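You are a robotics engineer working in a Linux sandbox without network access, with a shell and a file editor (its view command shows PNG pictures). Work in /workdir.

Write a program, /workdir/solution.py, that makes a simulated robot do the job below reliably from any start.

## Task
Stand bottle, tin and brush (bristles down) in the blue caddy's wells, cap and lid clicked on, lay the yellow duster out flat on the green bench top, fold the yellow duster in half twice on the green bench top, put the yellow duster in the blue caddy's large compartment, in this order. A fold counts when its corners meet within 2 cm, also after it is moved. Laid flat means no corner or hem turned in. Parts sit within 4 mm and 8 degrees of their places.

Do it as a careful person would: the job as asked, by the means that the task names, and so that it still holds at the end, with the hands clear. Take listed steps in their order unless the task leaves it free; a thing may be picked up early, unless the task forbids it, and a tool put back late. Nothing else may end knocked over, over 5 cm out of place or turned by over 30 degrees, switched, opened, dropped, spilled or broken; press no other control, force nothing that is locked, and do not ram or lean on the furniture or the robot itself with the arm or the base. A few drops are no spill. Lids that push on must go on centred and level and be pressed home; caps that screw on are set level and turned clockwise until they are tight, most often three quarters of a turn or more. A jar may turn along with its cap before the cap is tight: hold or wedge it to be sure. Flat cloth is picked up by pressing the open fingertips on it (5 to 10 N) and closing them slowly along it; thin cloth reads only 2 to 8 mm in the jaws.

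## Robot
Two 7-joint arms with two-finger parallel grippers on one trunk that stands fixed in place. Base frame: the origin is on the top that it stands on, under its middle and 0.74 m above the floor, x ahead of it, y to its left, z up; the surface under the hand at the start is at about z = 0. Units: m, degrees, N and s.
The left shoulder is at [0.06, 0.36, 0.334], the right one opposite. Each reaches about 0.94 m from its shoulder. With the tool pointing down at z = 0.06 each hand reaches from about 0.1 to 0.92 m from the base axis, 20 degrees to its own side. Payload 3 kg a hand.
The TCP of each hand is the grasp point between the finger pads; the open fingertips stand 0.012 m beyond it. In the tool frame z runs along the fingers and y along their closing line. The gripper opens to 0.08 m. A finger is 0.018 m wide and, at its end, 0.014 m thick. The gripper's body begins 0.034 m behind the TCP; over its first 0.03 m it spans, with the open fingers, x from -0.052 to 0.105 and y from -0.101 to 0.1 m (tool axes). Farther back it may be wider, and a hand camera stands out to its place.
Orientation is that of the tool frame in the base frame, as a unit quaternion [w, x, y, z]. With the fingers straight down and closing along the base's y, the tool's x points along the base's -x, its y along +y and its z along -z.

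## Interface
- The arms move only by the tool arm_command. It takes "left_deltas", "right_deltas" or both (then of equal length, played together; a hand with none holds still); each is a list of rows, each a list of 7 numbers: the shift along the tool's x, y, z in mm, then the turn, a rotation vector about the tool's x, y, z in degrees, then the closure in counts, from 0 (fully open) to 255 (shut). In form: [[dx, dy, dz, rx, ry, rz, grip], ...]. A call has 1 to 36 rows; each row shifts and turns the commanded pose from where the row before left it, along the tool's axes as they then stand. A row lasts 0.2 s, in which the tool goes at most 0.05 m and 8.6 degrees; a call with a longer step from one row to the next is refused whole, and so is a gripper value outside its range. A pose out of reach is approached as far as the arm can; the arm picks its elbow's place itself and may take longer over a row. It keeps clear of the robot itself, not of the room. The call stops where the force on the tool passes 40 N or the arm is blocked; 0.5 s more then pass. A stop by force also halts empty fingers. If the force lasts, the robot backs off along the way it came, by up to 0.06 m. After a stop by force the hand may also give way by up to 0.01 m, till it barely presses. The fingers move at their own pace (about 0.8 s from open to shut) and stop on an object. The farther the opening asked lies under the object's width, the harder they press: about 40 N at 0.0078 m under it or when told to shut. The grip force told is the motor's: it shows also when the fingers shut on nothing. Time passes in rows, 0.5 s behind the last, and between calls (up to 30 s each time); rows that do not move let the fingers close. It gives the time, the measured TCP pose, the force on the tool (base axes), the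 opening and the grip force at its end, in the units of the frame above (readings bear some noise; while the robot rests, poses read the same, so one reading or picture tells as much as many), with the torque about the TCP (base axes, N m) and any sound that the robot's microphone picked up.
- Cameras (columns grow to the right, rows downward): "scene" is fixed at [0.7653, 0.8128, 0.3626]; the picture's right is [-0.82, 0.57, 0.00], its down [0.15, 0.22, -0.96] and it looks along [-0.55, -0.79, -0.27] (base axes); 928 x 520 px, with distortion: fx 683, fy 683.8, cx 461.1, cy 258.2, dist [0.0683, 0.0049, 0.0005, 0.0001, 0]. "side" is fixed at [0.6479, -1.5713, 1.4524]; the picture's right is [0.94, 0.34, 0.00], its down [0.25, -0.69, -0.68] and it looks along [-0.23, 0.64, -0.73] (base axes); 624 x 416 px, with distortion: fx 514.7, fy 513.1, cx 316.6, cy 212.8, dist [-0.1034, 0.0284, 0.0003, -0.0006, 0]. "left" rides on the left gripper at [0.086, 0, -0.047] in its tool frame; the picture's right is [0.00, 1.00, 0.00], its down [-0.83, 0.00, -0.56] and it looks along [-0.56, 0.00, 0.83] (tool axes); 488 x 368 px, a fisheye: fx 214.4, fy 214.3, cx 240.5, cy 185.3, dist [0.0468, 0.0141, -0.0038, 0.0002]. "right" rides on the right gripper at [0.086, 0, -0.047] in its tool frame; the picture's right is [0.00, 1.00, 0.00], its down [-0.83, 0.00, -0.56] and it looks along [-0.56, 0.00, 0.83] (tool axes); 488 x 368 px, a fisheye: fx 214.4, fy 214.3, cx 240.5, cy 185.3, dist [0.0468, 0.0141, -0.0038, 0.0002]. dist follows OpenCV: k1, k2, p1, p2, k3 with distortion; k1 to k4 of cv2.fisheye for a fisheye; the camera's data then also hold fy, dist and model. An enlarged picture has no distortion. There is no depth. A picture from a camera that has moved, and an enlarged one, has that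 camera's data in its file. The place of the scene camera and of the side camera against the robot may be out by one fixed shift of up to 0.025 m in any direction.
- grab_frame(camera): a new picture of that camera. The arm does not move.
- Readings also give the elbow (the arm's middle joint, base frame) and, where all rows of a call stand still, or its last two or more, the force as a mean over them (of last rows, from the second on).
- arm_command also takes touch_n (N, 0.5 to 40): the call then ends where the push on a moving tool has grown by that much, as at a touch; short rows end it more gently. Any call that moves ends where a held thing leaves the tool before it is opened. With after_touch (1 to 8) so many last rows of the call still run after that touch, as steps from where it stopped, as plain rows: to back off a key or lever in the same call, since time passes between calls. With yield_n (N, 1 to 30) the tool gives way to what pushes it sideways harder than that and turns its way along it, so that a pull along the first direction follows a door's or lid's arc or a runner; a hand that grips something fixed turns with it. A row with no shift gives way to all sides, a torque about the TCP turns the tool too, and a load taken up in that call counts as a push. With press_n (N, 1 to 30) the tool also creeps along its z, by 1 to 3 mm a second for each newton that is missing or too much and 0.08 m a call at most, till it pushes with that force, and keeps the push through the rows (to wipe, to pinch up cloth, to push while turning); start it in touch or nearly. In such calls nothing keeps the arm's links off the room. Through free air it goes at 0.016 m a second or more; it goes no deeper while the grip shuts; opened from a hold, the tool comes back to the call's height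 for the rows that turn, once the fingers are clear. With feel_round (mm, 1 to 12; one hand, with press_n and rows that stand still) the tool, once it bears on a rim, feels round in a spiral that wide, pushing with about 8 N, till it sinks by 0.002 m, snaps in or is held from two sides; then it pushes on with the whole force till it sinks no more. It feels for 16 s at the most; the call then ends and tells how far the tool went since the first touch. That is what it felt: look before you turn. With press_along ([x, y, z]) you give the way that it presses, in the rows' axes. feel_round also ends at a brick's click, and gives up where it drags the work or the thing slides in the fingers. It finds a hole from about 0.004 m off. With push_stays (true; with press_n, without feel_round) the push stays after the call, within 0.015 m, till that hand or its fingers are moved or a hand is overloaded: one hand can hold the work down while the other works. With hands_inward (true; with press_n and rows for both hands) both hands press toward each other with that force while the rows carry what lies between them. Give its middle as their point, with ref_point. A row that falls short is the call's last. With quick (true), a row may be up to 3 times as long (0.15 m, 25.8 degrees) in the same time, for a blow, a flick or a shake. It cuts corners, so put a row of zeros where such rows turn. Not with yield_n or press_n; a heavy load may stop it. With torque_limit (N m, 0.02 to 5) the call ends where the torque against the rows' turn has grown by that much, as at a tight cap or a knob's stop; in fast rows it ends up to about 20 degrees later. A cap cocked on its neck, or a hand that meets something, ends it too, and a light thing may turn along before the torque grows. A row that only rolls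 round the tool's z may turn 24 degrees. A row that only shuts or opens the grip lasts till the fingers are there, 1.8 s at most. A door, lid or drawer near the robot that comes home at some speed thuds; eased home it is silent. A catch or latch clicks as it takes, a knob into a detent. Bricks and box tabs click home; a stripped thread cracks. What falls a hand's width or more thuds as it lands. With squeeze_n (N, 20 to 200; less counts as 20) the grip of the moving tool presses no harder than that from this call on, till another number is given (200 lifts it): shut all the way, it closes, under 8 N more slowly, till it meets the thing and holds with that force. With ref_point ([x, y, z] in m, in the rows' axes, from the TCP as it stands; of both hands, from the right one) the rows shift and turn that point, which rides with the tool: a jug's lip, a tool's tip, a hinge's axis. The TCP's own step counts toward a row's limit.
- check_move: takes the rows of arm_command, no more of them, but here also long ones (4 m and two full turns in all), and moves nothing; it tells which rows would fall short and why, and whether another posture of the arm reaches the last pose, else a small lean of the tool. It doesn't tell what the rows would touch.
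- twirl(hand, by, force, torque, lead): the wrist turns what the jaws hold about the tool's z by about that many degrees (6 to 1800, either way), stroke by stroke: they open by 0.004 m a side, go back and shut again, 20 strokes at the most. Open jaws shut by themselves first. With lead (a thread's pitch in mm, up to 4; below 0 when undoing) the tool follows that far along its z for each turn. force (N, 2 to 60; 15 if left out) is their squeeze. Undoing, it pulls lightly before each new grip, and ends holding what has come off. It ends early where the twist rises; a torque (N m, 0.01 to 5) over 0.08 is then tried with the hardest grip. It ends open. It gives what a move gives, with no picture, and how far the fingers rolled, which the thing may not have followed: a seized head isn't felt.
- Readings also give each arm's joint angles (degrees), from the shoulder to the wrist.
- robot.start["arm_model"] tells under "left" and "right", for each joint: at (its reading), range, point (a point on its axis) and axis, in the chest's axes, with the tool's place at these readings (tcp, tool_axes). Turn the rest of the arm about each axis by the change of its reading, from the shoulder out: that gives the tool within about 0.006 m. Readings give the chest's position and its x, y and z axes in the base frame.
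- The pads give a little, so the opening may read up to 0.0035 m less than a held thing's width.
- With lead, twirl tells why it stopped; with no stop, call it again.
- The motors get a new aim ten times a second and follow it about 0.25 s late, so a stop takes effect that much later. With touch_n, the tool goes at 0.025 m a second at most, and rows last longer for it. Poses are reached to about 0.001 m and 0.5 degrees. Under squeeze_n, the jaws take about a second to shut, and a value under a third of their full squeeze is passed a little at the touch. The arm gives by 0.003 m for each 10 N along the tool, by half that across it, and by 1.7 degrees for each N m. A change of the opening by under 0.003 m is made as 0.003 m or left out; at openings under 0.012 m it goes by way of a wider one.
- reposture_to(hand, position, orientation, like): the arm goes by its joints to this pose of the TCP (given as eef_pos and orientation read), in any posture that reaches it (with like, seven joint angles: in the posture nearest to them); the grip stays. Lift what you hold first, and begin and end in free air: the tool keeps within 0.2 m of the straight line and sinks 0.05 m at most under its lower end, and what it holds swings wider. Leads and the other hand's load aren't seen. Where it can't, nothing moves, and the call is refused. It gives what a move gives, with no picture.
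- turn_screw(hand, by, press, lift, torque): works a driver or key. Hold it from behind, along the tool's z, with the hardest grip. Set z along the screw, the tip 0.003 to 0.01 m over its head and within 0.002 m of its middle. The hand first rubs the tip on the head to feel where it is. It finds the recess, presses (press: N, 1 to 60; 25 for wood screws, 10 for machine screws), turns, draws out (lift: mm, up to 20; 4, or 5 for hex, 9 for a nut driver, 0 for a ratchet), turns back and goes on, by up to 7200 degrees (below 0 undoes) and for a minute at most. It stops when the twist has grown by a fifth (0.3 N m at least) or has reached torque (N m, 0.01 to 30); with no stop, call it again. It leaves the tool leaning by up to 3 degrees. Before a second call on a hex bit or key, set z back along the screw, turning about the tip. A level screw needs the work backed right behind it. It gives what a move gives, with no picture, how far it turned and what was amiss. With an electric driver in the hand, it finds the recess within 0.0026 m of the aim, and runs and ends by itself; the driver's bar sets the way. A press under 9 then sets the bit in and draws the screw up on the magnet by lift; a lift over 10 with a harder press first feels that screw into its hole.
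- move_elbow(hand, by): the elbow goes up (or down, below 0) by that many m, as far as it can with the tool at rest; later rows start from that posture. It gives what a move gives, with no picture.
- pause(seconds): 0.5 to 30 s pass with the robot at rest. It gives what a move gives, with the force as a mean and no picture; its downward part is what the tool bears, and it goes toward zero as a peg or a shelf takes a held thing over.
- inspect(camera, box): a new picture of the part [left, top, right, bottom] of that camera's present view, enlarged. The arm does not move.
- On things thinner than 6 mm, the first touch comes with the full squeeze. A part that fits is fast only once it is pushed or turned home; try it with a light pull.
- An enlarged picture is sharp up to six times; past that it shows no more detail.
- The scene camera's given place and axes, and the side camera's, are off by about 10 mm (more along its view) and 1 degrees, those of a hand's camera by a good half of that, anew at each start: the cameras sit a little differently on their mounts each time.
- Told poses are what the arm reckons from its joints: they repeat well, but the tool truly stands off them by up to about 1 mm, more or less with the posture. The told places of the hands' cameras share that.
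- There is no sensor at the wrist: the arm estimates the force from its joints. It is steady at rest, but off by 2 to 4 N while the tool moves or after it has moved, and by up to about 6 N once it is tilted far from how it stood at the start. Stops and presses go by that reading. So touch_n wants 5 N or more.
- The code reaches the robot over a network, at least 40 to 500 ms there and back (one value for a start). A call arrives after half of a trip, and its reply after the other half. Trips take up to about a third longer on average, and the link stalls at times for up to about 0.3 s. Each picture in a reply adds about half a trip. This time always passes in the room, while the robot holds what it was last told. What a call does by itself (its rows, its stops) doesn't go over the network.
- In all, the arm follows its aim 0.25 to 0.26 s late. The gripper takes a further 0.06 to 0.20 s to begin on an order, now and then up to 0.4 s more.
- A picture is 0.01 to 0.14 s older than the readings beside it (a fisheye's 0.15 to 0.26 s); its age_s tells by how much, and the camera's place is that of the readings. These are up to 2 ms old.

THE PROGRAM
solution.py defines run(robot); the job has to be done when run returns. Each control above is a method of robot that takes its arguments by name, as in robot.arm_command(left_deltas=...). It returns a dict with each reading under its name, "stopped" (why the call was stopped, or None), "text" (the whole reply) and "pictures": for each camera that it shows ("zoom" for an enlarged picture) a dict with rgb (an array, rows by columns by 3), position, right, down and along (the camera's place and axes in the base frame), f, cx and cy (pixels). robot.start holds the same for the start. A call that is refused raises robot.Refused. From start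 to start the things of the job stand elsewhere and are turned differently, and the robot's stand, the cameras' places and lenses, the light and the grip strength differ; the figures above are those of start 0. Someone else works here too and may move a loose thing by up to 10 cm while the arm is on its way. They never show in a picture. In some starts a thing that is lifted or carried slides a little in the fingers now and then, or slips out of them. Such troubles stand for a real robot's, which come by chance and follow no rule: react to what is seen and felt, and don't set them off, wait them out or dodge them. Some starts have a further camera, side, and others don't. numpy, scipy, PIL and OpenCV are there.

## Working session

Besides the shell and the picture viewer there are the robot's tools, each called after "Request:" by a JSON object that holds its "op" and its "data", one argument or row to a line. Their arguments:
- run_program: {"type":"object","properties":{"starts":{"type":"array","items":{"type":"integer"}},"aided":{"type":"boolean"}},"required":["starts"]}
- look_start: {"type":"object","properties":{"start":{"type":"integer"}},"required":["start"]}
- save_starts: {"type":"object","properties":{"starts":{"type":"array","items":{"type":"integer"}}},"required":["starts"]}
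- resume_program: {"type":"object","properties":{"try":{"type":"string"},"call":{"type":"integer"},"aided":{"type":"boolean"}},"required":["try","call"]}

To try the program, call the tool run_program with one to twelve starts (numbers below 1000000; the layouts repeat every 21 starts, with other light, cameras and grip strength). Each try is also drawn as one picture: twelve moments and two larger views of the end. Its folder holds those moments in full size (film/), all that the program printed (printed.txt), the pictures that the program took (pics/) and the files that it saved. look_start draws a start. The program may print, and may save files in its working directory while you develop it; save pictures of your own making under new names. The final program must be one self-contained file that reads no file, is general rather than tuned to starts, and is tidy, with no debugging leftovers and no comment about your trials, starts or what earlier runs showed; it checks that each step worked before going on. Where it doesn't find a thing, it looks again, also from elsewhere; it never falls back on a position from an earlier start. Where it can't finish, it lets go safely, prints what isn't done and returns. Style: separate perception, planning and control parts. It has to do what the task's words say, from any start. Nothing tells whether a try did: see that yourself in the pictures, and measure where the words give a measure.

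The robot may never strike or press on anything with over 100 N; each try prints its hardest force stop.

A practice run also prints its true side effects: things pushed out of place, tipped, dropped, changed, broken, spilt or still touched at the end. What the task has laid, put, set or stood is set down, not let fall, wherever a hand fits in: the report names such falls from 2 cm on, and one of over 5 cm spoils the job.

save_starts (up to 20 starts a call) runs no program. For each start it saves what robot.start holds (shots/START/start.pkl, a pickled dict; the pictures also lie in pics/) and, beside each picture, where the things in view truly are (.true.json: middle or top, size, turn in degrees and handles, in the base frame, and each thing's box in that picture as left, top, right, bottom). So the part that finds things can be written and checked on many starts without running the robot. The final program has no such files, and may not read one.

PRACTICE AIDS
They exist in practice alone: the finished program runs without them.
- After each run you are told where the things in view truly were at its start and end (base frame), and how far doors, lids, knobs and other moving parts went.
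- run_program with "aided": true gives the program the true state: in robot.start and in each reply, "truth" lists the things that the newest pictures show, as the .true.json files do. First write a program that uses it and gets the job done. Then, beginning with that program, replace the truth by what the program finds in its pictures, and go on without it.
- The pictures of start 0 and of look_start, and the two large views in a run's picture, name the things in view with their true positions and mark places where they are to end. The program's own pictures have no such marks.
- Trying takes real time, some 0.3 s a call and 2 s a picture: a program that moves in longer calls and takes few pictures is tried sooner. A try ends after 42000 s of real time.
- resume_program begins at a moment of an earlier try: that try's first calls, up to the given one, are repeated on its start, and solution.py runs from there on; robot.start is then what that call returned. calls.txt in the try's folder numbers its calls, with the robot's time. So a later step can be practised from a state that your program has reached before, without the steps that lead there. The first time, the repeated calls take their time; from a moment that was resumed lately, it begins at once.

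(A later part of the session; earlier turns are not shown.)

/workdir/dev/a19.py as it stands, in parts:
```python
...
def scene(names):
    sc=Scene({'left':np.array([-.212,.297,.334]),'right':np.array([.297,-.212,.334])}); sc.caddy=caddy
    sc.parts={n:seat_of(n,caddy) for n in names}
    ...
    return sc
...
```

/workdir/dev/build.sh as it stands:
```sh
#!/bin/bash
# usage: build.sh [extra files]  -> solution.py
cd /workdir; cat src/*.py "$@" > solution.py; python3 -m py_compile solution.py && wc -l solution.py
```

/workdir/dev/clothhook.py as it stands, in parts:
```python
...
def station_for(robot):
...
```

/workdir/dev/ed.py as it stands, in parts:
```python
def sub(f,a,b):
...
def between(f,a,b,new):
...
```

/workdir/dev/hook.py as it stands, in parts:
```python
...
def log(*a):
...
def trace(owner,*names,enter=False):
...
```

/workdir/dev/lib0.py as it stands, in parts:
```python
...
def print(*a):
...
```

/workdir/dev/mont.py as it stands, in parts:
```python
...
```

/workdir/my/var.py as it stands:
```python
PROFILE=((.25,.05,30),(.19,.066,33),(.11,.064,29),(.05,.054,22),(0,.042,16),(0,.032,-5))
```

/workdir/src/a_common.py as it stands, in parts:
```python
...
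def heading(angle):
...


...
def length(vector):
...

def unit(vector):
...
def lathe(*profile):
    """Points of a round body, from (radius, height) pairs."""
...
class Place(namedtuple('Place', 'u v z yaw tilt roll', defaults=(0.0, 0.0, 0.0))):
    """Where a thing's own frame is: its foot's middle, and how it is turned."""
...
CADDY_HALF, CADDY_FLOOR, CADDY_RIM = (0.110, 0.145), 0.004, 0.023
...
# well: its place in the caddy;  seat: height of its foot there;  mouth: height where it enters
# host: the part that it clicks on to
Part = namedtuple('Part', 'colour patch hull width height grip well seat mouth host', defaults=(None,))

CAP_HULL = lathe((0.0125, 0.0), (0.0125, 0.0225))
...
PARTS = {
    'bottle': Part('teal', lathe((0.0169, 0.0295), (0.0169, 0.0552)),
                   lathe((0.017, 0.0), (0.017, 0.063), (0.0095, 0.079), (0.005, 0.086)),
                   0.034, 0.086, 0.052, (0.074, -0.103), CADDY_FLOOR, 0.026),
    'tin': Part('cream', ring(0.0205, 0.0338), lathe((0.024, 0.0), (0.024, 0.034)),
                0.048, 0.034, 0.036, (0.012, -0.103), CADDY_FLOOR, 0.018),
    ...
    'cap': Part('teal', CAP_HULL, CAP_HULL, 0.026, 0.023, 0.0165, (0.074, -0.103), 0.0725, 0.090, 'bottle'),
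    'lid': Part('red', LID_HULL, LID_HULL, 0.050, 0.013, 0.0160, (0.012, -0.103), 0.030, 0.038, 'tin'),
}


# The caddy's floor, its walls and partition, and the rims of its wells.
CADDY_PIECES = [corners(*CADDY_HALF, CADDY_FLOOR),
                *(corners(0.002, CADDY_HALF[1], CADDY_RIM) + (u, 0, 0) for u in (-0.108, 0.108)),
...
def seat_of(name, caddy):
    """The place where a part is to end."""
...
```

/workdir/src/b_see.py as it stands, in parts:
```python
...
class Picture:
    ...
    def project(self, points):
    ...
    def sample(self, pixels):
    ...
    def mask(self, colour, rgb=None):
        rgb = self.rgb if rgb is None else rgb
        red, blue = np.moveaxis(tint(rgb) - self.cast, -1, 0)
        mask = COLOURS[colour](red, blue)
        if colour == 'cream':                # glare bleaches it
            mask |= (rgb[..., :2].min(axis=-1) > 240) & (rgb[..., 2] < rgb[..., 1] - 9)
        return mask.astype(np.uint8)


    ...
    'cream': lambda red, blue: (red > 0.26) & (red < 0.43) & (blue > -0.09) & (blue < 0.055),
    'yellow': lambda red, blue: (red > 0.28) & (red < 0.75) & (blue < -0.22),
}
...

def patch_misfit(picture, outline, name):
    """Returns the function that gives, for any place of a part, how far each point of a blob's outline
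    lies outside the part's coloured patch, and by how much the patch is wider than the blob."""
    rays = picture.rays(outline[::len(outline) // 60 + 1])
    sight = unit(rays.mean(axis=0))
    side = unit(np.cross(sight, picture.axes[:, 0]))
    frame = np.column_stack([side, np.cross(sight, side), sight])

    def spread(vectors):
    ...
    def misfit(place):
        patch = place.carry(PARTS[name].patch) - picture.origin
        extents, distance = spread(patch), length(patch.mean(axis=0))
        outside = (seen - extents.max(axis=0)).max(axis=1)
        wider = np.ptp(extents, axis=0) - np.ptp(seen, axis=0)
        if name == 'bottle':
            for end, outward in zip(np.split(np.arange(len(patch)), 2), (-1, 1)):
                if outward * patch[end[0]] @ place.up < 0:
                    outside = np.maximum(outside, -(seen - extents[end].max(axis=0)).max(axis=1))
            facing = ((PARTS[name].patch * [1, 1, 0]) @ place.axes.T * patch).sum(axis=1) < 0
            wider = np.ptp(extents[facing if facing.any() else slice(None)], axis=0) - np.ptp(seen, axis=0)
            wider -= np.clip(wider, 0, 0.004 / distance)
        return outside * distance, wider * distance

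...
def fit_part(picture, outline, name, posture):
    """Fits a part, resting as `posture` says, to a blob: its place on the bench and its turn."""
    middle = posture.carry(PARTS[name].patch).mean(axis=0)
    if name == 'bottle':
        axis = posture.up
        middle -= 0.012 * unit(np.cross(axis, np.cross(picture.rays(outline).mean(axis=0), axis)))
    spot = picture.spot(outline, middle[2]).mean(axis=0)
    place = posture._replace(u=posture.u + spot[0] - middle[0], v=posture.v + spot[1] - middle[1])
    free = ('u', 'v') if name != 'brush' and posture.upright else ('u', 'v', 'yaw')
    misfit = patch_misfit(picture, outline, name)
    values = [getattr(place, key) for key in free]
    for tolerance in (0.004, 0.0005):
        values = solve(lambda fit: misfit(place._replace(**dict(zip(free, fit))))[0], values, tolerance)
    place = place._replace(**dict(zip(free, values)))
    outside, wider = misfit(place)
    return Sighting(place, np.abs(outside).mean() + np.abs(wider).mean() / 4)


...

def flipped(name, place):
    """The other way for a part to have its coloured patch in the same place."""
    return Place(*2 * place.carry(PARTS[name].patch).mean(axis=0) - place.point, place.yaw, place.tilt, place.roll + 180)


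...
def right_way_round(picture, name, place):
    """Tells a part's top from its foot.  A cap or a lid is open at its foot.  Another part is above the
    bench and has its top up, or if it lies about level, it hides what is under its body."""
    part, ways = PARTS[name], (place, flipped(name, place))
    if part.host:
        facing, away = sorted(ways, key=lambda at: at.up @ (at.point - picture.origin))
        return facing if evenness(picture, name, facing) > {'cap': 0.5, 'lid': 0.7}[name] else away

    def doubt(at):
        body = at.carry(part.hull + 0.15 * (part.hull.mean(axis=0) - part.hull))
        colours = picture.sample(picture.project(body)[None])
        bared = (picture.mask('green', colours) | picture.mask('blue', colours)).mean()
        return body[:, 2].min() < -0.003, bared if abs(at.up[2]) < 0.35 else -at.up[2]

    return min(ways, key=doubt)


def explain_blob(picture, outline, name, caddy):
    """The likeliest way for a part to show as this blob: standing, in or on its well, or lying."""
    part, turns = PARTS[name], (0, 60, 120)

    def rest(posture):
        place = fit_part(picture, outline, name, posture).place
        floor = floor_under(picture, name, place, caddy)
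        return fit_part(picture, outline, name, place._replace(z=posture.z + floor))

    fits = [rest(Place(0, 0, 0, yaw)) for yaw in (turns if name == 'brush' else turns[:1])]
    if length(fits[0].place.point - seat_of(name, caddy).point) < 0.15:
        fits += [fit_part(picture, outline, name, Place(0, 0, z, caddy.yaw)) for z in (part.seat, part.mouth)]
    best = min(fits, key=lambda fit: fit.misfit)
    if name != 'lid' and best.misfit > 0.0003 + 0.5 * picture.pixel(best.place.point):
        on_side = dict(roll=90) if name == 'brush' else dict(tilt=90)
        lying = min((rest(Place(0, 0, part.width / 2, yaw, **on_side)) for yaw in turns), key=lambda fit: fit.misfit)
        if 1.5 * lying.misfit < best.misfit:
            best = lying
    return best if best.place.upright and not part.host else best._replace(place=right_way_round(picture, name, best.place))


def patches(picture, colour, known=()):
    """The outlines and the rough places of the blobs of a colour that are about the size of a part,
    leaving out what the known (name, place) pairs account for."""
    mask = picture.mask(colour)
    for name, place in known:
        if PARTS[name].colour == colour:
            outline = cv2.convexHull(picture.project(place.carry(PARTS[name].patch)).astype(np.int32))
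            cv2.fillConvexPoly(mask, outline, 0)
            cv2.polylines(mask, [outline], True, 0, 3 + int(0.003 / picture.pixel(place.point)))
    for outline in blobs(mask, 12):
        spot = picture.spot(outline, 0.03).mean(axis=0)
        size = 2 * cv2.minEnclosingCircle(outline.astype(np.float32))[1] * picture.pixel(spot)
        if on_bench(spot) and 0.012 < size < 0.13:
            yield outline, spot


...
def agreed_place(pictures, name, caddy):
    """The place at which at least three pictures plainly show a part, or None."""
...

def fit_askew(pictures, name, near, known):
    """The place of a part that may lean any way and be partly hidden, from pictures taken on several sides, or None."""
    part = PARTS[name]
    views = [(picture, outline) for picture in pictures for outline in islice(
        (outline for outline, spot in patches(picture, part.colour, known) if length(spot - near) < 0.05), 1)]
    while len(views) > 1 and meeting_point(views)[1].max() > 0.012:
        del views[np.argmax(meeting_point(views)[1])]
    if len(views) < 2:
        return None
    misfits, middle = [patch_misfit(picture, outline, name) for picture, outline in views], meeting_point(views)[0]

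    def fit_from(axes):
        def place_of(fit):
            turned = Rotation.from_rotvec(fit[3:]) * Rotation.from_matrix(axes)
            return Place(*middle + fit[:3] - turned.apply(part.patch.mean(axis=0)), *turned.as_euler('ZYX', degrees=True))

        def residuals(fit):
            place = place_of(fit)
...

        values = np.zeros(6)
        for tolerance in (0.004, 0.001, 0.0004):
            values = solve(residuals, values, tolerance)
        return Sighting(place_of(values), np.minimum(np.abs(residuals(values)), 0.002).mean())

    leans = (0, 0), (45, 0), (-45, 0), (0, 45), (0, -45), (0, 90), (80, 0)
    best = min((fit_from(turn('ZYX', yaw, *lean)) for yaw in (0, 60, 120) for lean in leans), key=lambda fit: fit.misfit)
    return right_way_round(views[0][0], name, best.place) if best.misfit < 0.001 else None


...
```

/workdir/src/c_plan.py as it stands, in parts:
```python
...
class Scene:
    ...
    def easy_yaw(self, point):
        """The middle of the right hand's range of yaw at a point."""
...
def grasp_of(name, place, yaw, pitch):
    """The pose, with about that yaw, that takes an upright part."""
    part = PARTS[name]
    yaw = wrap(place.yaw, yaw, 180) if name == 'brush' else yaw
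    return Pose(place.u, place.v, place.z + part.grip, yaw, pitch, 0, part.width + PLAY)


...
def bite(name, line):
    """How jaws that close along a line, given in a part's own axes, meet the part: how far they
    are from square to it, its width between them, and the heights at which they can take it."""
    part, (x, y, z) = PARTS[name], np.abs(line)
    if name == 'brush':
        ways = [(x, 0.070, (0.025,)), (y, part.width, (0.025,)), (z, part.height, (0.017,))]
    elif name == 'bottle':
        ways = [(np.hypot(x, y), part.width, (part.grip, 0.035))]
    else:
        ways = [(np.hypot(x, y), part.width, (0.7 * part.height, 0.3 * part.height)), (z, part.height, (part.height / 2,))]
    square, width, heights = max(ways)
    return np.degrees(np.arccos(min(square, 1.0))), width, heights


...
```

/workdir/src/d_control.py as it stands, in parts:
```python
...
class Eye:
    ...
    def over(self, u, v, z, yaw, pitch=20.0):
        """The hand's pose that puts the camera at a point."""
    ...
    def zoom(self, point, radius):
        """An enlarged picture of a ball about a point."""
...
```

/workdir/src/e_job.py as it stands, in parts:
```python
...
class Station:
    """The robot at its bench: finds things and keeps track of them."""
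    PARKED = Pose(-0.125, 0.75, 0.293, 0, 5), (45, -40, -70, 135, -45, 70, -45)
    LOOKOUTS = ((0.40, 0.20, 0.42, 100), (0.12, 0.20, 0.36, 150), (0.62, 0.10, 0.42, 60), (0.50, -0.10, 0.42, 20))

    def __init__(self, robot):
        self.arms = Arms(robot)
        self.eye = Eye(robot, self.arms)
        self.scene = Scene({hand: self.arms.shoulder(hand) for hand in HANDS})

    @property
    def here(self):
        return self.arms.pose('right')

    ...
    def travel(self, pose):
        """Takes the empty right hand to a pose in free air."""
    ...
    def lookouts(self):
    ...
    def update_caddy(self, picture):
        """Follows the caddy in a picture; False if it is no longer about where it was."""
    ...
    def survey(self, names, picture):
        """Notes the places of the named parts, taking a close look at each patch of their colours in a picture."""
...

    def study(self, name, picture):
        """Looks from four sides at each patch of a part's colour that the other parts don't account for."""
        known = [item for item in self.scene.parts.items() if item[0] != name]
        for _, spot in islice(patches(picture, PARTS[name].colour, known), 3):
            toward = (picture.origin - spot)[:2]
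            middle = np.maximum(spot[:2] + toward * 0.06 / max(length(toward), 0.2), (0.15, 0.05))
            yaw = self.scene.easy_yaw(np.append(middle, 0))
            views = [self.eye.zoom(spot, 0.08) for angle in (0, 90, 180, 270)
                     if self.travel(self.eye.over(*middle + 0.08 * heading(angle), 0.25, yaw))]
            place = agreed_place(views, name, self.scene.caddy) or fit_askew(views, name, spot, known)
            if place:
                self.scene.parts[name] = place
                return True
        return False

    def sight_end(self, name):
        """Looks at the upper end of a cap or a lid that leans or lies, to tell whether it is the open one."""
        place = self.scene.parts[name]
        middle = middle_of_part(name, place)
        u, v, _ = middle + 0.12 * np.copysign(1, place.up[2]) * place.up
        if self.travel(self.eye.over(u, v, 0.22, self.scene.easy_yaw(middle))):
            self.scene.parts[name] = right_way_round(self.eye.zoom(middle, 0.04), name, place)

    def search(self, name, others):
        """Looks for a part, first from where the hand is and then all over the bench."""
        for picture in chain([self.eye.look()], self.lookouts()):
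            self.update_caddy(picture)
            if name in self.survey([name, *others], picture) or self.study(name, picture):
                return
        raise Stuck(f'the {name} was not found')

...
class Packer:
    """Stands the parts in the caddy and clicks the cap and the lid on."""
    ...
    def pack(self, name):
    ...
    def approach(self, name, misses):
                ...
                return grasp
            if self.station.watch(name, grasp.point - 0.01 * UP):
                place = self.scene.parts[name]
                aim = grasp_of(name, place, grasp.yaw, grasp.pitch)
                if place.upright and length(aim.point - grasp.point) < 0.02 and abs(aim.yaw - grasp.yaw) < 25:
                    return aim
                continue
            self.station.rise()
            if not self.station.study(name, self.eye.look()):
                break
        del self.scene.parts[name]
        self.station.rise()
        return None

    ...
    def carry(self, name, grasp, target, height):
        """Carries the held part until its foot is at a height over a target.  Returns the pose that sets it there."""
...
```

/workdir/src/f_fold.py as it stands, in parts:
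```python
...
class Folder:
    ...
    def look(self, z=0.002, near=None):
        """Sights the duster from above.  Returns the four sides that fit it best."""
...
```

View /workdir/my/m.png

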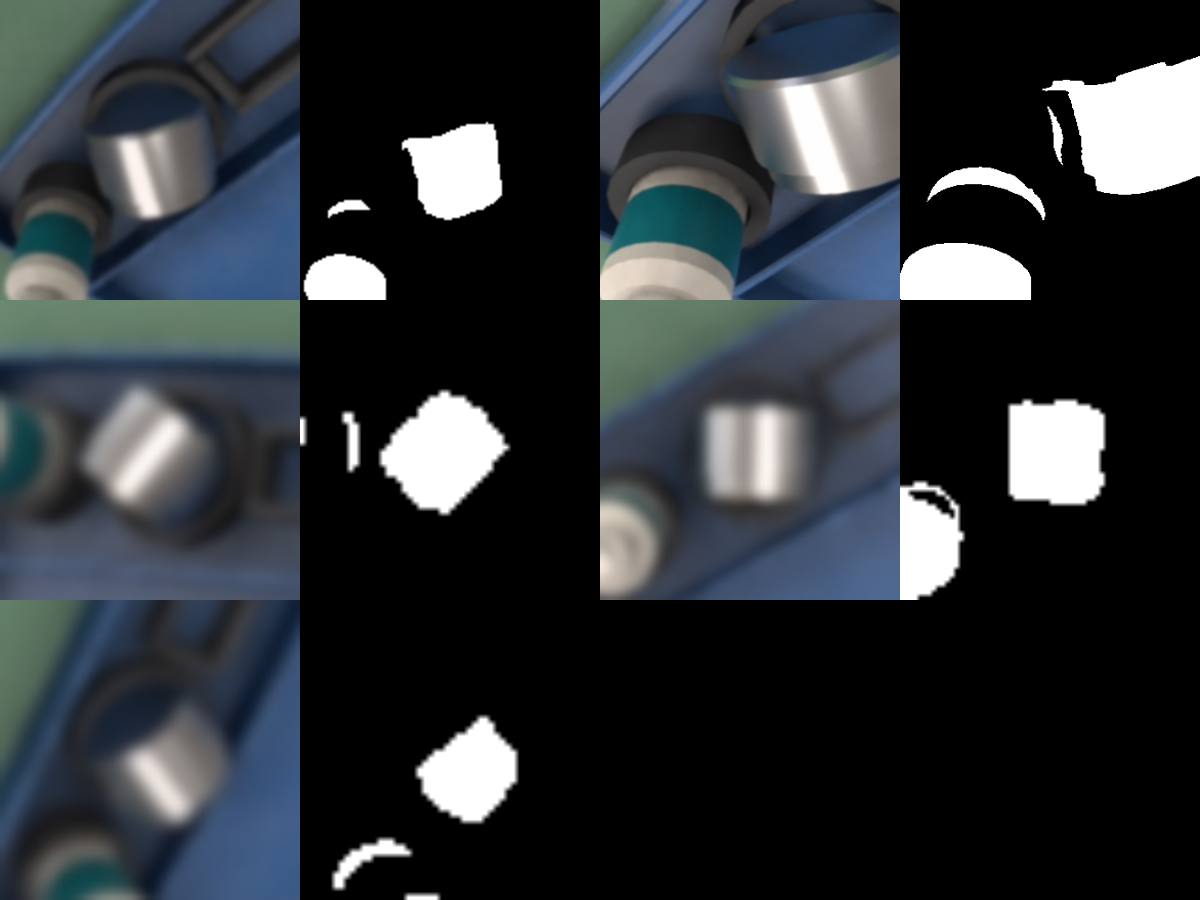

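```bash
cd /workdir; cp -r src src_bak_100; cat dev/ed.py; cat > dev/e101.py <<'E'
from ed import *
sub(A,"""# host: the part that it clicks on to
Part = namedtuple('Part', 'colour patch hull width height grip well seat mouth host', defaults=(None,))
""","""# host: the part that it clicks on to;  banded: whether the patch is a band round it
Part = namedtuple('Part', 'colour patch hull width height grip well seat mouth host banded', defaults=(None, False))
""")
sub(A,"(0.074, -0.103), CADDY_FLOOR, 0.026),","(0.074, -0.103), CADDY_FLOOR, 0.026, banded=True),")
sub(A,"""0.030, 0.038, 'tin'),
}

""","""0.030, 0.038, 'tin'),
}
# The ways to know each part.  A tin whose top is turned away shows only its steel.
GUISES = {name: [part] for name, part in PARTS.items()}
GUISES['tin'].append(PARTS['tin']._replace(colour='steel', patch=PARTS['tin'].hull, banded=True))
""")
sub(B,"""        return mask.astype(np.uint8)""","""        if colour == 'steel':                # as opposed to dark grey
            mask &= rgb.max(axis=-1) > 80
        return mask.astype(np.uint8)""")
sub(B,"""    'yellow': lambda""","""    'steel': lambda red, blue: (red > 0.15) & (red < 0.45) & (blue > -0.09) & (blue < 0.24),
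    'yellow': lambda""")
sub(B,"def patch_misfit(picture, outline, name):","def patch_misfit(picture, outline, part):")
sub(B,"patch = place.carry(PARTS[name].patch) - picture.origin","patch = place.carry(part.patch) - picture.origin")
sub(B,"""        if name == 'bottle':
            for end""","""        if part.banded:
            for end""")
sub(B,"facing = ((PARTS[name].patch * [1, 1, 0])","facing = ((part.patch * [1, 1, 0])")
sub(B,"""    if name == 'bottle':
        axis = posture.up""","""    if PARTS[name].banded:
        axis = posture.up""")
sub(B,"misfit = patch_misfit(picture, outline, name)","misfit = patch_misfit(picture, outline, PARTS[name])")
sub(B,"""def flipped(name, place):
    \"\"\"The other way for a part to have its coloured patch in the same place.\"\"\"
    return Place(*2 * place.carry(PARTS[name].patch).mean(axis=0)""","""def flipped(part, place):
    \"\"\"The other way for a part to have its coloured patch in the same place.\"\"\"
    return Place(*2 * place.carry(part.patch).mean(axis=0)""")
sub(B,"(place, flipped(name, place))","(place, flipped(PARTS[name], place))")
sub(B,"""def explain_blob(""","""def cream_on_top(pictures, place):
    \"\"\"How well the pictures bear out that the tin's top is where a place has it; below 0 if they deny it.\"\"\"
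    top = place.carry(lathe((0.008, PARTS['tin'].height), (0.016, PARTS['tin'].height)))
    return sum(max(unit(picture.origin - top.mean(axis=0)) @ place.up, 0)
               * (picture.mask('cream', picture.sample(picture.project(top)[None])).mean() - 0.3) for picture in pictures)


def explain_blob(""")
sub(B,"""        if PARTS[name].colour == colour:
            outline = cv2.convexHull(picture.project(place.carry(PARTS[name].patch)).astype(np.int32))
""","""        if colour in (PARTS[name].colour, 'steel'):
            points = PARTS[name].hull if colour == 'steel' else PARTS[name].patch
            outline = cv2.convexHull(picture.project(place.carry(points)).astype(np.int32))
""")
sub(B,"""def fit_askew(pictures, name, near, known):""","""def fit_askew(pictures, name, part, near, known):""")
sub(B,"""    part = PARTS[name]
    views = [(picture, outline) for""","""    views = [(picture, outline) for""")
sub(B,"[patch_misfit(picture, outline, name) for","[patch_misfit(picture, outline, part) for")
sub(B,"""    return right_way_round(views[0][0], name, best.place) if best.misfit < 0.001 else None
""","""    if best.misfit > 0.001:
        return None
    if part.colour == 'steel':
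        return max(best.place, flipped(part, best.place), key=lambda place: cream_on_top(pictures, place))
    return right_way_round(views[0][0], name, best.place)
""")
between(E,"    def study(self","    def sight_end",'''    def study(self, name, part, picture):
        """Looks from four sides at each patch of a part's colour that the other parts don't account for."""
        known = [item for item in self.scene.parts.items() if item[0] != name]
        for _, spot in islice(patches(picture, part.colour, known), 3):
            toward = (picture.origin - spot)[:2]
            middle = np.clip(spot[:2] + toward * 0.06 / max(length(toward), 0.2), *self.OUTLOOK)
            yaw = self.scene.easy_yaw(np.append(middle, 0))
            views = [self.eye.zoom(spot, 0.08) for angle in (0, 90, 180, 270)
                     if self.travel(self.eye.over(*middle + 0.08 * heading(angle), 0.25, yaw))]
            place = agreed_place(views, name, self.scene.caddy) or fit_askew(views, name, part, spot, known)
            if place:
                self.scene.parts[name] = place
                return True
        return False

''')
sub(E,"""(0.50, -0.10, 0.42, 20))
""","""(0.50, -0.10, 0.42, 20))
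    OUTLOOK = (0.15, 0.05), (0.66, 0.28)        # the camera can circle any point between these
""")
sub(E,"""        for picture in chain([self.eye.look()], self.lookouts()):
            self.update_caddy(picture)
            if name in self.survey([name, *others], picture) or self.study(name, picture):
                return
""","""        for part in GUISES[name]:
            for picture in chain([self.eye.look()], self.lookouts()):
                self.update_caddy(picture)
                if name in self.survey([name, *others], picture) or self.study(name, part, picture):
                    return
""")
sub(E,"self.station.study(name, self.eye.look())","self.station.study(name, PARTS[name], self.eye.look())")
E
cd dev; python3 e101.py; cd ..; cat dev/x31.py dev/f0.py dev/f1.py; cat dev/x60.py | head -40
```

```text
def sub(f,a,b):
    f='/workdir/src/'+f; s=open(f).read(); assert s.count(a)==1,(f,a[:60],s.count(a)); open(f,'w').write(s.replace(a,b))
def between(f,a,b,new):
    f='/workdir/src/'+f; s=open(f).read(); i=s.index(a); j=s.index(b,i) if b else len(s); open(f,'w').write(s[:i]+new+s[j:])
A,B,C,D,E,F,G='a_common.py','b_see.py','c_plan.py','d_control.py','e_job.py','f_fold.py','g_run.py'
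_run=run
def run(robot):
    "whole job, traced; the cloth is done even where a part is stuck"
    r=Spy(robot); G=globals()
    trace(G,'see_parts','track_caddy','calibrate'); trace(Packer,'pack','approach','pick','seat','carry','put_by','is_seated','press_home',enter=True)
    cloth_hooks(r,False,False); pinch_pics(r)
    gr=Station.get_ready
    def gr2(st):
        gr(st); pickle.dump((st.eye.mount,st.eye.cast,tuple(st.scene.caddy),{k:v for k,v in robot.start.items() if k!='truth'}),open('/workdir/my/station%d.pkl'%r.k,'wb'))
    Station.get_ready=gr2
    if RIGID_ONLY: Folder.put_away=lambda s:None
    try: _run(r)
    except Exception: log(traceback.format_exc()); print('crash')
RIGID_ONLY=False
RIGID_ONLY=True
PROFILE=None
exec(open('/workdir/my/var.py').read())
def run(robot):
    try:
        r,st=station_for(robot); cloth_hooks(r,False,False)
        if PROFILE: globals()['OVER_WALL']=PROFILE
        f=Folder(st); a=f.arms; a.aim['right']=a.aim['right'].but(gap=.009)
        a.move({'right':stowing_path(a.pose('right'),f.scene.caddy)},GENTLE)
        f.let_go(['right']); rel(r)
    except Exception: log(traceback.format_exc()); print('crash')
```

```bash
cd /workdir; cat dev/clothhook.py; cat > dev/x73.py <<'E'
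def run(robot):
    "resume: the tin has just been lost"
    try:
        r,st=station_for(robot); G=globals()
        trace(G,'see_parts','fit_askew','cream_on_top'); trace(Packer,'pack','approach','pick','seat','carry','put_by','is_seated','press_home',enter=True); trace(Station,'study',enter=True)
        st.scene.parts['bottle']=seat_of('bottle',st.scene.caddy)
        p=Packer(st); p.loose.remove('bottle'); p.pack('tin')
    except Exception: log(traceback.format_exc()); print('crash')
E
bash dev/build.sh dev/hook.py dev/clothhook.py dev/x73.py
```

```text
def scene_zoom(r,p,half):
    c=r.start['pictures']['scene']; d=np.array(p)@TO_BENCH-c['position']; x=c['cx']+c['f']*(d@c['right'])/(d@c['along']); y=c['cy']+c['f']*(d@c['down'])/(d@c['along'])
    k=half/length(d)*c['f']; H,W=c['rgb'].shape[:2]
    try: r.inspect(camera='scene',box=[int(max(0,x-k)),int(max(0,y-k*.7)),int(min(W,x+k)),int(min(H,y+k*.7))])
    except r.Refused: pass
def pairs(r):
    t=r.truth.get(TN['duster'])
    if not t: return
    C=np.array(t['own_corners'])@TO_BENCH.T; d=lambda i,j,n:round(1000*length((C[i]-C[j])[:n]))
    log('   PAIRS',' '.join('%d%d:%d/%d'%(i,j,d(i,j,2),d(i,j,3)) for i in range(4) for j in range(i+1,4)),'open',t.get('lies_open'))
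def cloth_hooks(r,side=True,corner=True):
    G=globals(); look=Folder.look
    def look2(s,*a,**k):
        q=look(s,*a,**k)
        if side: scene_zoom(r,[*middle_of(s.outline),.01],length(s.outline-middle_of(s.outline)).max()*1.1)
        if r.truth: rel(r)
        if q: log('   QUAD',q.corners.round(3).tolist(),'sides',(1000*q.sides).round(),'dent',round(1000*q.dent),'skew',round(1000*skew(q)))
        if corner and is_folded(q,2):
            c=q.corners[0]+(.015,.015); s.station.go(s.eye.over(*c,.20,s.arms.aim['right'].yaw),rest=2); p=s.eye.zoom(np.append(c,.01),.06)
            pickle.dump((p.__dict__,q.corners,truec(r) if r.truth else None,a[0] if a else 0),open('corner%d.pkl'%r.n,'wb'))
        return q
    Folder.look=look2
    lp=G['laying_paths']; mv=Arms.move; ups=[]; downs=[]
    def lp2(*a):
        o=lp(*a); ups.append(o[0]); downs.append(o[1]); return o
    G['laying_paths']=lp2
    def mv2(s,paths,*a,**k):
        o=mv(s,paths,*a,**k)
        if side and ups and paths is ups[-1]:
            p=np.mean([x[-1].point for x in paths.values()],axis=0); scene_zoom(r,p*[1,1,.55],p[2]*.9+.03)
        if side and ups and paths is downs[-1]:
            p=np.mean([x[-1].point for x in paths.values()],axis=0); scene_zoom(r,(p+np.mean([x[0].point for x in paths.values()],axis=0))*[.5,.5,0]+[0,0,.02],.16)
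        return o
    Arms.move=mv2
    trace(Folder,'spread','slide','fold_once','fold_again','stow','take','lift_end',enter=True); trace(G,'strip_end','cloth_lies_at','duster_is_gone','in_compartment','stagger')
def station_for(robot):
    "a station for a fresh or a resumed run"
    r=Spy(robot); f='/workdir/my/station%d.pkl'%r.k
    if 'arm_model' in robot.start and robot.start['t']<0.01:
        st=Station(r); st.get_ready(); pickle.dump((st.eye.mount,st.eye.cast,tuple(st.scene.caddy),{k:v for k,v in robot.start.items() if k!='truth'}),open(f,'wb'))
    else:
        mount,cast,caddy,r.start=pickle.load(open(f,'rb')); st=Station(r); st.eye.mount,st.eye.cast,st.scene.caddy=mount,cast,Place(*caddy)
        st.arms.state=robot.start if 'left_eef_pos' in robot.start else r.pause(seconds=.5)
        for h,y in(('left',-45),('right',135)): st.arms.aim[h]=Pose(0,0,0,y,gap=0 if st.arms.state[h+'_grasp_force']>5 else st.arms.gap(h))
    return r,st
def truec(r): return np.array(r.truth[TN['duster']]['own_corners'])@TO_BENCH.T
def rel(r,tag=''):
    C=truec(r); d=C-C.mean(axis=0); D=length(C[:,None]-C[None])
    if D.max()<.1: log('   REL',tag,(1000*d).T.round().astype(int).tolist(),'at',C.mean(axis=0).round(3),'max3',round(1000*D.max()),'max2',round(1000*length(C[:,None,:2]-C[None,:,:2]).max()))
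    else: log('   C',tag,(1000*C).round().astype(int).tolist(),'open',r.truth[TN['duster']].get('lies_open'),'top',r.truth[TN['duster']].get('top_z'))
def pinch_pics(r):
    fo,ga,cl=Folder.fold_once,Arms.gather,Arms.clamp; on=[]
    def shot():
        for c in HANDS: r.inspect(camera=c,box=[150,170,330,305])
    def fo2(s,q):
        on.append(1); o=fo(s,q); on.clear(); return o
    def ga2(s,*a):
        if on: shot()
        return ga(s,*a)
    def cl2(s,*a):
        o=cl(s,*a)
        if on: shot()
        return o
    Folder.fold_once,Arms.gather,Arms.clamp=fo2,ga2,cl2
1986 solution.py
```

Request:
{"op": "resume_program", "data": {
  "try": "100_start55",
  "call": 70,
  "aided": true
}}

```text
start 55: the program ran to its end; ended at 492 s after 375 calls; force stops 0; side effects: none; picture: runs/101_start55/film.png
truly, at the start (base frame, m): spray bottle middle [0.029, 0.163, 0.051], turned 135.0 degrees; polish tin middle [0.113, 0.199, 0.025], turned 135.0 degrees; grille brush middle [0.216, 0.303, 0.025], turned 135.0 degrees; teal cap middle [0.086, 0.12, 0.02], turned 135.0 degrees; red lid middle [0.169, 0.256, 0.014], turned 135.0 degrees; yellow duster middle [0.354, -0.015, 0.019], its own corners [[0.332, -0.123, 0.001], [0.287, -0.022, 0.001], [0.302, -0.011, 0.013], [0.46, -0.025, 0.001]], 25% lying open; green bench top top [0.247, -0.177, 0.0], turned 135.0 degrees; blue caddy's large compartment top [0.636, -0.24, 0.004], turned 135.0 degrees; blue caddy middle [0.608, -0.269, 0.013], turned 135.0 degrees
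truly, at the end (base frame, m): spray bottle middle [0.588, -0.395, 0.047], turned 136.0 degrees; polish tin middle [0.544, -0.351, 0.021], turned -112.0 degrees; grille brush middle [0.216, 0.303, 0.025], turned 135.0 degrees; teal cap middle [0.086, 0.121, 0.02], turned 135.0 degrees; red lid middle [0.169, 0.256, 0.014], turned 135.0 degrees; yellow duster middle [0.354, -0.015, 0.019], its own corners [[0.332, -0.123, 0.001], [0.287, -0.022, 0.001], [0.302, -0.011, 0.013], [0.46, -0.025, 0.001]], 25% lying open; green bench top top [0.247, -0.177, 0.0], turned 135.0 degrees; blue caddy's large compartment top [0.636, -0.241, 0.004], turned 135.0 degrees; blue caddy middle [0.608, -0.27, 0.013], turned 135.0 degrees; reader module middle [0.607, -0.383, -0.172], turned 135.0 degrees; lens ring middle [0.674, -0.45, -0.181], turned 135.0 degrees; side rail middle [0.44, -0.203, -0.172], turned 135.0 degrees; orange t-shirt middle [0.365, -0.671, 0.044], its own corners (two of the hem, then the upper outer ends) [[0.425, -0.599, 0.004], [0.371, -0.692, 0.002], [0.331, -0.524, 0.012], [0.456, -0.665, 0.001]], the middle of its top edge [0.264, -0.727, 0.004], 12% lying open; side rail middle [0.476, -0.167, -0.172], turned -45.0 degrees; panel kit board middle [0.405, -0.238, -0.186], turned 135.0 degrees
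truly, parts that move: brown postal box left front ear turns from 90 (shut) to 0 (open) degrees: -0 at the start, -0 to -0 on the way, -0 at the end; brown postal box inner wall turns from 90 (shut) to 0 (open) degrees: 0 at the start, 0 to 0 on the way, 0 at the end; brown postal box wall top turns from 90 (shut) to 0 (open) degrees: -0 at the start, -0 to -0 on the way, -0 at the end; brown postal box front wall turns from 90 (shut) to 0 (open) degrees: -0 at the start, -0 to -0 on the way, -0 at the end; brown postal box right front ear turns from 90 (shut) to 0 (open) degrees: -0 at the start, -0 to -0 on the way, -0 at the end
```

```bash
cd /workdir; grep -vE "inspect|grab_frame|see_parts \[\] \{\}|check ok" runs/101_start55/log.txt | cut -c1-170 | grep -E "^>>|^<<|=|T tin|STOP|REF|\*" | head -120
```

```text
      T tin [0.6329 0.1379 0.03  ] yaw -67.0 tilt 81
>> pack (., tin)
>> study (., tin, (cream, <(96, 3)>, <(192, 3)>, 0.0480, 0.0340, 0.0360, (0.0120, -0.1030), 0.0040, 0.0180), .)
   = fit_askew ['tin'] None
<< study  False
   = see_parts [] {brush:(-0.0639, 0.3656, 0.0080, -0.3513, 0.0000, 0.0000), lid:(-0.0635, 0.2995, 0.0080, 0, 0.0000, 0.0000)}
   = see_parts [] {cap:(-0.0261, 0.1446, 0.0080, 0, 0.0000, 0.0000)}
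>> study (., tin, (cream, <(96, 3)>, <(192, 3)>, 0.0480, 0.0340, 0.0360, (0.0120, -0.1030), 0.0040, 0.0180), .)
   = fit_askew ['tin'] None
   = fit_askew ['tin'] None
   = fit_askew ['tin'] None
<< study  False
   = see_parts [] {brush:(-0.0618, 0.3661, 0.0080, -0.1516, 0.0000, 0.0000)}
   = see_parts [] {cap:(-0.0243, 0.1459, 0.0080, 0, 0.0000, 0.0000)}
   = see_parts [] {lid:(-0.0615, 0.3003, 0.0080, 0, 0.0000, 0.0000)}
>> study (., tin, (cream, <(96, 3)>, <(192, 3)>, 0.0480, 0.0340, 0.0360, (0.0120, -0.1030), 0.0040, 0.0180), .)
<< study  False
>> study (., tin, (cream, <(96, 3)>, <(192, 3)>, 0.0480, 0.0340, 0.0360, (0.0120, -0.1030), 0.0040, 0.0180), .)
<< study  False
>> study (., tin, (cream, <(96, 3)>, <(192, 3)>, 0.0480, 0.0340, 0.0360, (0.0120, -0.1030), 0.0040, 0.0180), .)
<< study  False
>> study (., tin, (steel, <(192, 3)>, <(192, 3)>, 0.0480, 0.0340, 0.0360, (0.0120, -0.1030), 0.0040, 0.0180), .)
   = fit_askew ['tin'] None
<< study  False
   = see_parts [] {brush:(-0.0634, 0.3656, 0.0080, 0.1038, 0.0000, 0.0000), lid:(-0.0632, 0.2997, 0.0080, 0, 0.0000, 0.0000)}
   = see_parts [] {cap:(-0.0258, 0.1450, 0.0080, 0, 0.0000, 0.0000)}
>> study (., tin, (steel, <(192, 3)>, <(192, 3)>, 0.0480, 0.0340, 0.0360, (0.0120, -0.1030), 0.0040, 0.0180), .)
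     * right hand out of reach, approached as far as the  : row 2 (row 2: the arm would meet the robot's body; short by 0.056 m and 0.0 degrees)
  REFUSED reposture_to it found no way there; nothing moved
   = fit_askew ['tin'] None
   = cream_on_top [] 0.2702
   = cream_on_top [] -0.0839
   = fit_askew ['tin'] (0.6239, 0.1240, 0.0245, -56.5857, -72.7790, -66.0643)
<< study  True
>> approach (., tin, 0)
<< approach  (0.6302, 0.1406, 0.0335, 140.7909, 30, 0, 0.0500)
>> pick (., tin, (0.6302, 0.1406, 0.0335, 140.7909, 30, 0, 0.0500))
      T tin [0.6336 0.1372 0.042 ] yaw -85.0 tilt 91
<< pick  True
>> put_by (., tin, (0.6302, 0.1406, 0.0335, 140.7909, 30, 0, 0.0500))
>> carry (., tin, (0.6302, 0.1406, 0.0335, 140.7909, 30, 0, 0.0500), (0.6400, -0.0200, 0.0000, 0.2878, 0.0000, 0.0000), 0.0120)
      T tin [ 0.6527 -0.0092  0.042 ] yaw -105.0 tilt 90
<< carry  (0.6506, -0.0048, 0.0311, 120.2878, 45, 0, 0.0000)
      T tin [ 0.6541 -0.0092  0.027 ] yaw -105.0 tilt 90
      T tin [ 0.6534 -0.0113  0.024 ] yaw -105.0 tilt 90
<< put_by  False
>> study (., tin, (cream, <(96, 3)>, <(192, 3)>, 0.0480, 0.0340, 0.0360, (0.0120, -0.1030), 0.0040, 0.0180), .)
<< study  False
   = see_parts [] {brush:(-0.0638, 0.3659, 0.0080, -0.2542, 0.0000, 0.0000), lid:(-0.0633, 0.2999, 0.0080, 0, 0.0000, 0.0000)}
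   = see_parts [] {cap:(-0.0259, 0.1451, 0.0080, 0, 0.0000, 0.0000)}
>> study (., tin, (cream, <(96, 3)>, <(192, 3)>, 0.0480, 0.0340, 0.0360, (0.0120, -0.1030), 0.0040, 0.0180), .)
   = fit_askew ['tin'] None
   = fit_askew ['tin'] None
   = fit_askew ['tin'] None
<< study  False
   = see_parts [] {brush:(-0.0620, 0.3661, 0.0080, -0.3375, 0.0000, 0.0000)}
   = see_parts [] {cap:(-0.0245, 0.1458, 0.0080, 0, 0.0000, 0.0000)}
   = see_parts [] {lid:(-0.0616, 0.3002, 0.0080, 0, 0.0000, 0.0000)}
>> study (., tin, (cream, <(96, 3)>, <(192, 3)>, 0.0480, 0.0340, 0.0360, (0.0120, -0.1030), 0.0040, 0.0180), .)
<< study  False
>> study (., tin, (cream, <(96, 3)>, <(192, 3)>, 0.0480, 0.0340, 0.0360, (0.0120, -0.1030), 0.0040, 0.0180), .)
<< study  False
>> study (., tin, (cream, <(96, 3)>, <(192, 3)>, 0.0480, 0.0340, 0.0360, (0.0120, -0.1030), 0.0040, 0.0180), .)
<< study  False
>> study (., tin, (steel, <(192, 3)>, <(192, 3)>, 0.0480, 0.0340, 0.0360, (0.0120, -0.1030), 0.0040, 0.0180), .)
   = see_parts [] {tin:(0.6385, -0.0188, 0.0240, 29.8649, 90, 0.0000)}
   = cream_on_top [] 0.1357
   = cream_on_top [] -0.1178
   = fit_askew ['tin'] (0.6387, -0.0191, 0.0218, 120.7402, 76.3903, 90.3065)
<< study  True
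>> approach (., tin, 0)
<< approach  (0.6593, -0.0070, 0.0218, 34.4565, 45, 0, 0.0640)
>> pick (., tin, (0.6593, -0.0070, 0.0218, 34.4565, 45, 0, 0.0640))
      T tin [ 0.6534 -0.0113  0.036 ] yaw -104.0 tilt 90
<< pick  True
>> put_by (., tin, (0.6593, -0.0070, 0.0218, 34.4565, 45, 0, 0.0640))
>> carry (., tin, (0.6593, -0.0070, 0.0218, 34.4565, 45, 0, 0.0640), (0.6700, -0.0200, 0.0000, -0.2052, 0.0000, 0.0000), 0.0120)
      T tin [ 0.6739 -0.0205  0.034 ] yaw -72.0 tilt 16
<< carry  (0.6760, -0.0179, 0.0294, 34.4565, -30, 0, 0.0000)
     STOP stopped in row 3 (right hand): the force on the tool changed by as much as was asked; the commanded 
      T tin [ 0.6739 -0.0205  0.022 ] yaw -71.0 tilt 15
      T tin [ 0.6739 -0.0205  0.017 ] yaw -70.0 tilt 0
<< put_by  False
   = see_parts [] {tin:(0.6740, -0.0191, 0.0000, 0, 0.0000, 0.0000)}
>> approach (., tin, 0)
   = see_parts [] {tin:(0.6740, -0.0191, 0.0000, 0, 0.0000, 0.0000)}
   = see_parts [] {tin:(0.6735, -0.0190, 0.0000, 0, 0.0000, 0.0000)}
<< approach  (0.6735, -0.0190, 0.0360, 72.1122, -15, 0, 0.0640)
>> pick (., tin, (0.6735, -0.0190, 0.0360, 72.1122, -15, 0, 0.0640))
      T tin [ 0.6739 -0.0205  0.029 ] yaw -70.0 tilt 0
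<< pick  True
>> seat (., tin, (0.6735, -0.0190, 0.0360, 72.1122, -15, 0, 0.0640))
>> carry (., tin, (0.6735, -0.0190, 0.0360, 72.1122, -15, 0, 0.0640), (0.6327, 0.1359, 0.0040, 0.3305, 0.0000, 0.0000), 0.0420)
     STOP stopped in row 10 (right hand): the held thing left the tool; the commanded pose is now the measured
      T tin [0.5607 0.0573 0.017 ] yaw -80.0 tilt 0
<< carry  None
>> put_by (., tin, (0.6735, -0.0190, 0.0360, 72.1122, -15, 0, 0.0640))
<< put_by  False
<< seat  False
>> study (., tin, (cream, <(96, 3)>, <(192, 3)>, 0.0480, 0.0340, 0.0360, (0.0120, -0.1030), 0.0040, 0.0180), .)
     * right hand out of reach, approached as far as the  : row 1 (row 1: joint 6, 7 at its end (1 is at the shoulder); short by 0.012 m and 7.0 degrees)
   = fit_askew ['tin'] (0.5607, 0.0579, -0.0000, -0.1656, -0.6064, 0.1782)
<< study  True
>> approach (., tin, 0)
<< approach  (0.5604, 0.0578, 0.0238, 90.6838, -15, 0, 0.0640)
>> pick (., tin, (0.5604, 0.0578, 0.0238, 90.6838, -15, 0, 0.0640))
      T tin [0.5607 0.0573 0.028 ] yaw -80.0 tilt 0
<< pick  True
>> put_by (., tin, (0.5604, 0.0578, 0.0238, 90.6838, -15, 0, 0.0640))
>> carry (., tin, (0.5604, 0.0578, 0.0238, 90.6838, -15, 0, 0.0640), (0.5800, -0.0200, 0.0000, 0.5157, 0.0000, 0.0000), 0.0120)
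      T tin [0.5614 0.0566 0.028 ] yaw -80.0 tilt 0
      T tin [ 0.5791 -0.0205  0.03  ] yaw -81.0 tilt 1
<< carry  (0.5797, -0.0201, 0.0241, 90.6838, -15, 0, 0.0000)
     STOP stopped in row 4 (right hand): the force on the tool changed by as much as was asked; the commanded 
      T tin [ 0.5805 -0.0205  0.017 ] yaw -80.0 tilt 0
<< put_by  False
   = see_parts [] {tin:(0.5803, -0.0191, 0.0000, 0, 0.0000, 0.0000)}
>> approach (., tin, 0)
   = see_parts [] {tin:(0.5804, -0.0192, 0.0000, 0, 0.0000, 0.0000)}
   = see_parts [] {tin:(0.5802, -0.0194, 0.0000, 0, 0.0000, 0.0000)}
```

```bash
cd /workdir; cd dev; python3 - <<'E'
from ed import *
sub(E,"OUTLOOK = (0.15, 0.05), (0.66, 0.28)","OUTLOOK = (0.17, 0.07), (0.66, 0.28)")
E
cd ..; for d in runs/100_start*; do echo $d; grep -E "^   C |REL" $d/log.txt | tail -3 | cut -c1-150; done
```

```text
runs/100_start41
   C  [[472, 199, 2], [466, 193, 2], [168, 198, 5], [175, 201, 3]] open 0.52 top 0.018
   REL  [[1, -4, -1, 4], [5, 1, -4, -2], [2, 0, -1, -3]] at [0.172 0.201 0.004] max3 10 max2 9
   REL  [[7, -5, -4, 2], [2, 4, -2, -3], [2, 2, -2, -3]] at [0.55 0.22 0.01] max3 12 max2 12
runs/100_start50
   C  [[477, 197, 7], [473, 192, 7], [181, 190, 7], [184, 191, 5]] open 0.5 top 0.01
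   REL  [[-1, -4, 1, 4], [2, 1, -2, -1], [5, -1, 0, -2]] at [0.186 0.196 0.006] max3 9 max2 8
   REL  [[5, -3, -2, 0], [2, 2, -2, -2], [5, -1, -1, -3]] at [0.547 0.211 0.011] max3 10 max2 8
runs/100_start51
   C  [[472, 195, 3], [465, 192, 3], [170, 192, 6], [178, 194, 4]] open 0.5 top 0.014
   REL  [[4, -5, -3, 4], [4, -1, -2, -1], [2, 3, -1, -3]] at [0.174 0.193 0.005] max3 10 max2 9
   REL  [[8, -5, -4, 1], [1, 1, -1, -2], [1, 4, -2, -4]] at [0.544 0.218 0.01 ] max3 13 max2 13
runs/100_start52
   C  [[467, 197, 1], [465, 193, 4], [170, 192, 6], [173, 194, 4]] open 0.51 top 0.013
   REL  [[3, -2, -2, 1], [4, 0, -3, -1], [8, 3, -5, -7]] at [0.171 0.193 0.008] max3 16 max2 9
   REL  [[9, -3, -4, -2], [1, 3, -2, -2], [9, 3, -5, -7]] at [0.546 0.217 0.013] max3 20 max2 14
runs/100_start53
   C  [[472, 199, 2], [466, 194, 2], [171, 195, 8], [178, 198, 6]] open 0.51 top 0.014
   REL  [[0, -4, -1, 5], [7, -1, -4, -1], [4, 5, -4, -5]] at [0.176 0.198 0.007] max3 13 max2 11
   REL  [[3, -3, -2, 2], [4, 2, -3, -4], [3, 5, -4, -6]] at [0.538 0.233 0.012] max3 14 max2 9
runs/100_start54
   C  [[471, 195, 1], [467, 192, 2], [170, 194, 6], [175, 197, 4]] open 0.5 top 0.023
   REL  [[0, -4, 1, 4], [4, 2, -4, -1], [5, 5, -4, -5]] at [0.176 0.195 0.007] max3 13 max2 9
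   REL  [[4, -3, -2, 0], [3, 4, -3, -4], [3, 6, -3, -5]] at [0.537 0.232 0.012] max3 14 max2 9
runs/100_start55
runs/100_start56
   C  [[470, 199, 3], [467, 194, 2], [170, 194, 5], [175, 197, 4]] open 0.51 top 0.015
   REL  [[0, -3, -1, 4], [5, 0, -4, -1], [2, 2, -2, -3]] at [0.174 0.199 0.005] max3 9 max2 9
   REL  [[4, -3, -3, 2], [3, 3, -2, -4], [3, 3, -1, -3]] at [0.541 0.226 0.01 ] max3 10 max2 9
runs/100_start57
   C  [[472, 197, 2], [467, 193, 3], [173, 194, 7], [177, 197, 5]] open 0.52 top 0.014
   REL  [[-3, -3, 1, 5], [8, -1, -5, -2], [10, -2, -3, -5]] at [0.172 0.199 0.006] max3 20 max2 13
   REL  [[4, -3, -2, 1], [5, 2, -4, -4], [12, 0, -5, -7]] at [0.538 0.234 0.013] max3 21 max2 11
runs/100_start58
   C  [[467, 197, 2], [465, 193, 6], [170, 192, 13], [173, 197, 9]] open 0.49 top 0.015
   REL  [[2, -5, 0, 3], [2, 1, -3, -1], [8, 0, -3, -5]] at [0.167 0.195 0.007] max3 13 max2 9
   REL  [[9, -6, -3, 0], [-1, 4, -2, -1], [9, -1, -3, -6]] at [0.54  0.222 0.013] max3 19 max2 16
runs/100_start59
   C  [[470, 193, 1], [468, 190, 3], [173, 191, 8], [173, 194, 5]] open 0.5 top 0.012
   REL  [[2, -3, 0, 1], [2, 1, -3, -1], [6, 6, -4, -6]] at [0.175 0.196 0.008] max3 13 max2 6
   REL  [[5, -2, -2, -1], [1, 2, -2, -1], [5, 7, -5, -7]] at [0.546 0.221 0.012] max3 14 max2 7
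runs/100_start60
   REL  [[-1, -1, -1, 3], [5, 0, -4, -1], [8, 8, -7, -8]] at [0.17  0.195 0.009] max3 17 max2 8
   REL  [[6, 1, -5, -2], [1, 2, -2, -1], [7, 8, -7, -9]] at [0.548 0.214 0.014] max3 18 max2 12
   REL  [[6, 1, -5, -2], [1, 2, -2, -1], [7, 8, -7, -9]] at [0.57  0.215 0.014] max3 18 max2 12
```

```bash
cd /workdir; F=""; for k in 57 52 58 60; do F="$F $(ls runs/100_start$k/pics/*zoom.png | tail -2)"; done; python3 dev/mont.py my/m.png 400 4 $F; ls runs/100_start57/film
```

```text
00_0s.png
01_18s.png
02_39s.png
03_64s.png
04_79s.png
05_101s.png
06_122s.png
07_147s.png
08_192s.png
09_238s.png
10_280s.png
11_316s.png
```

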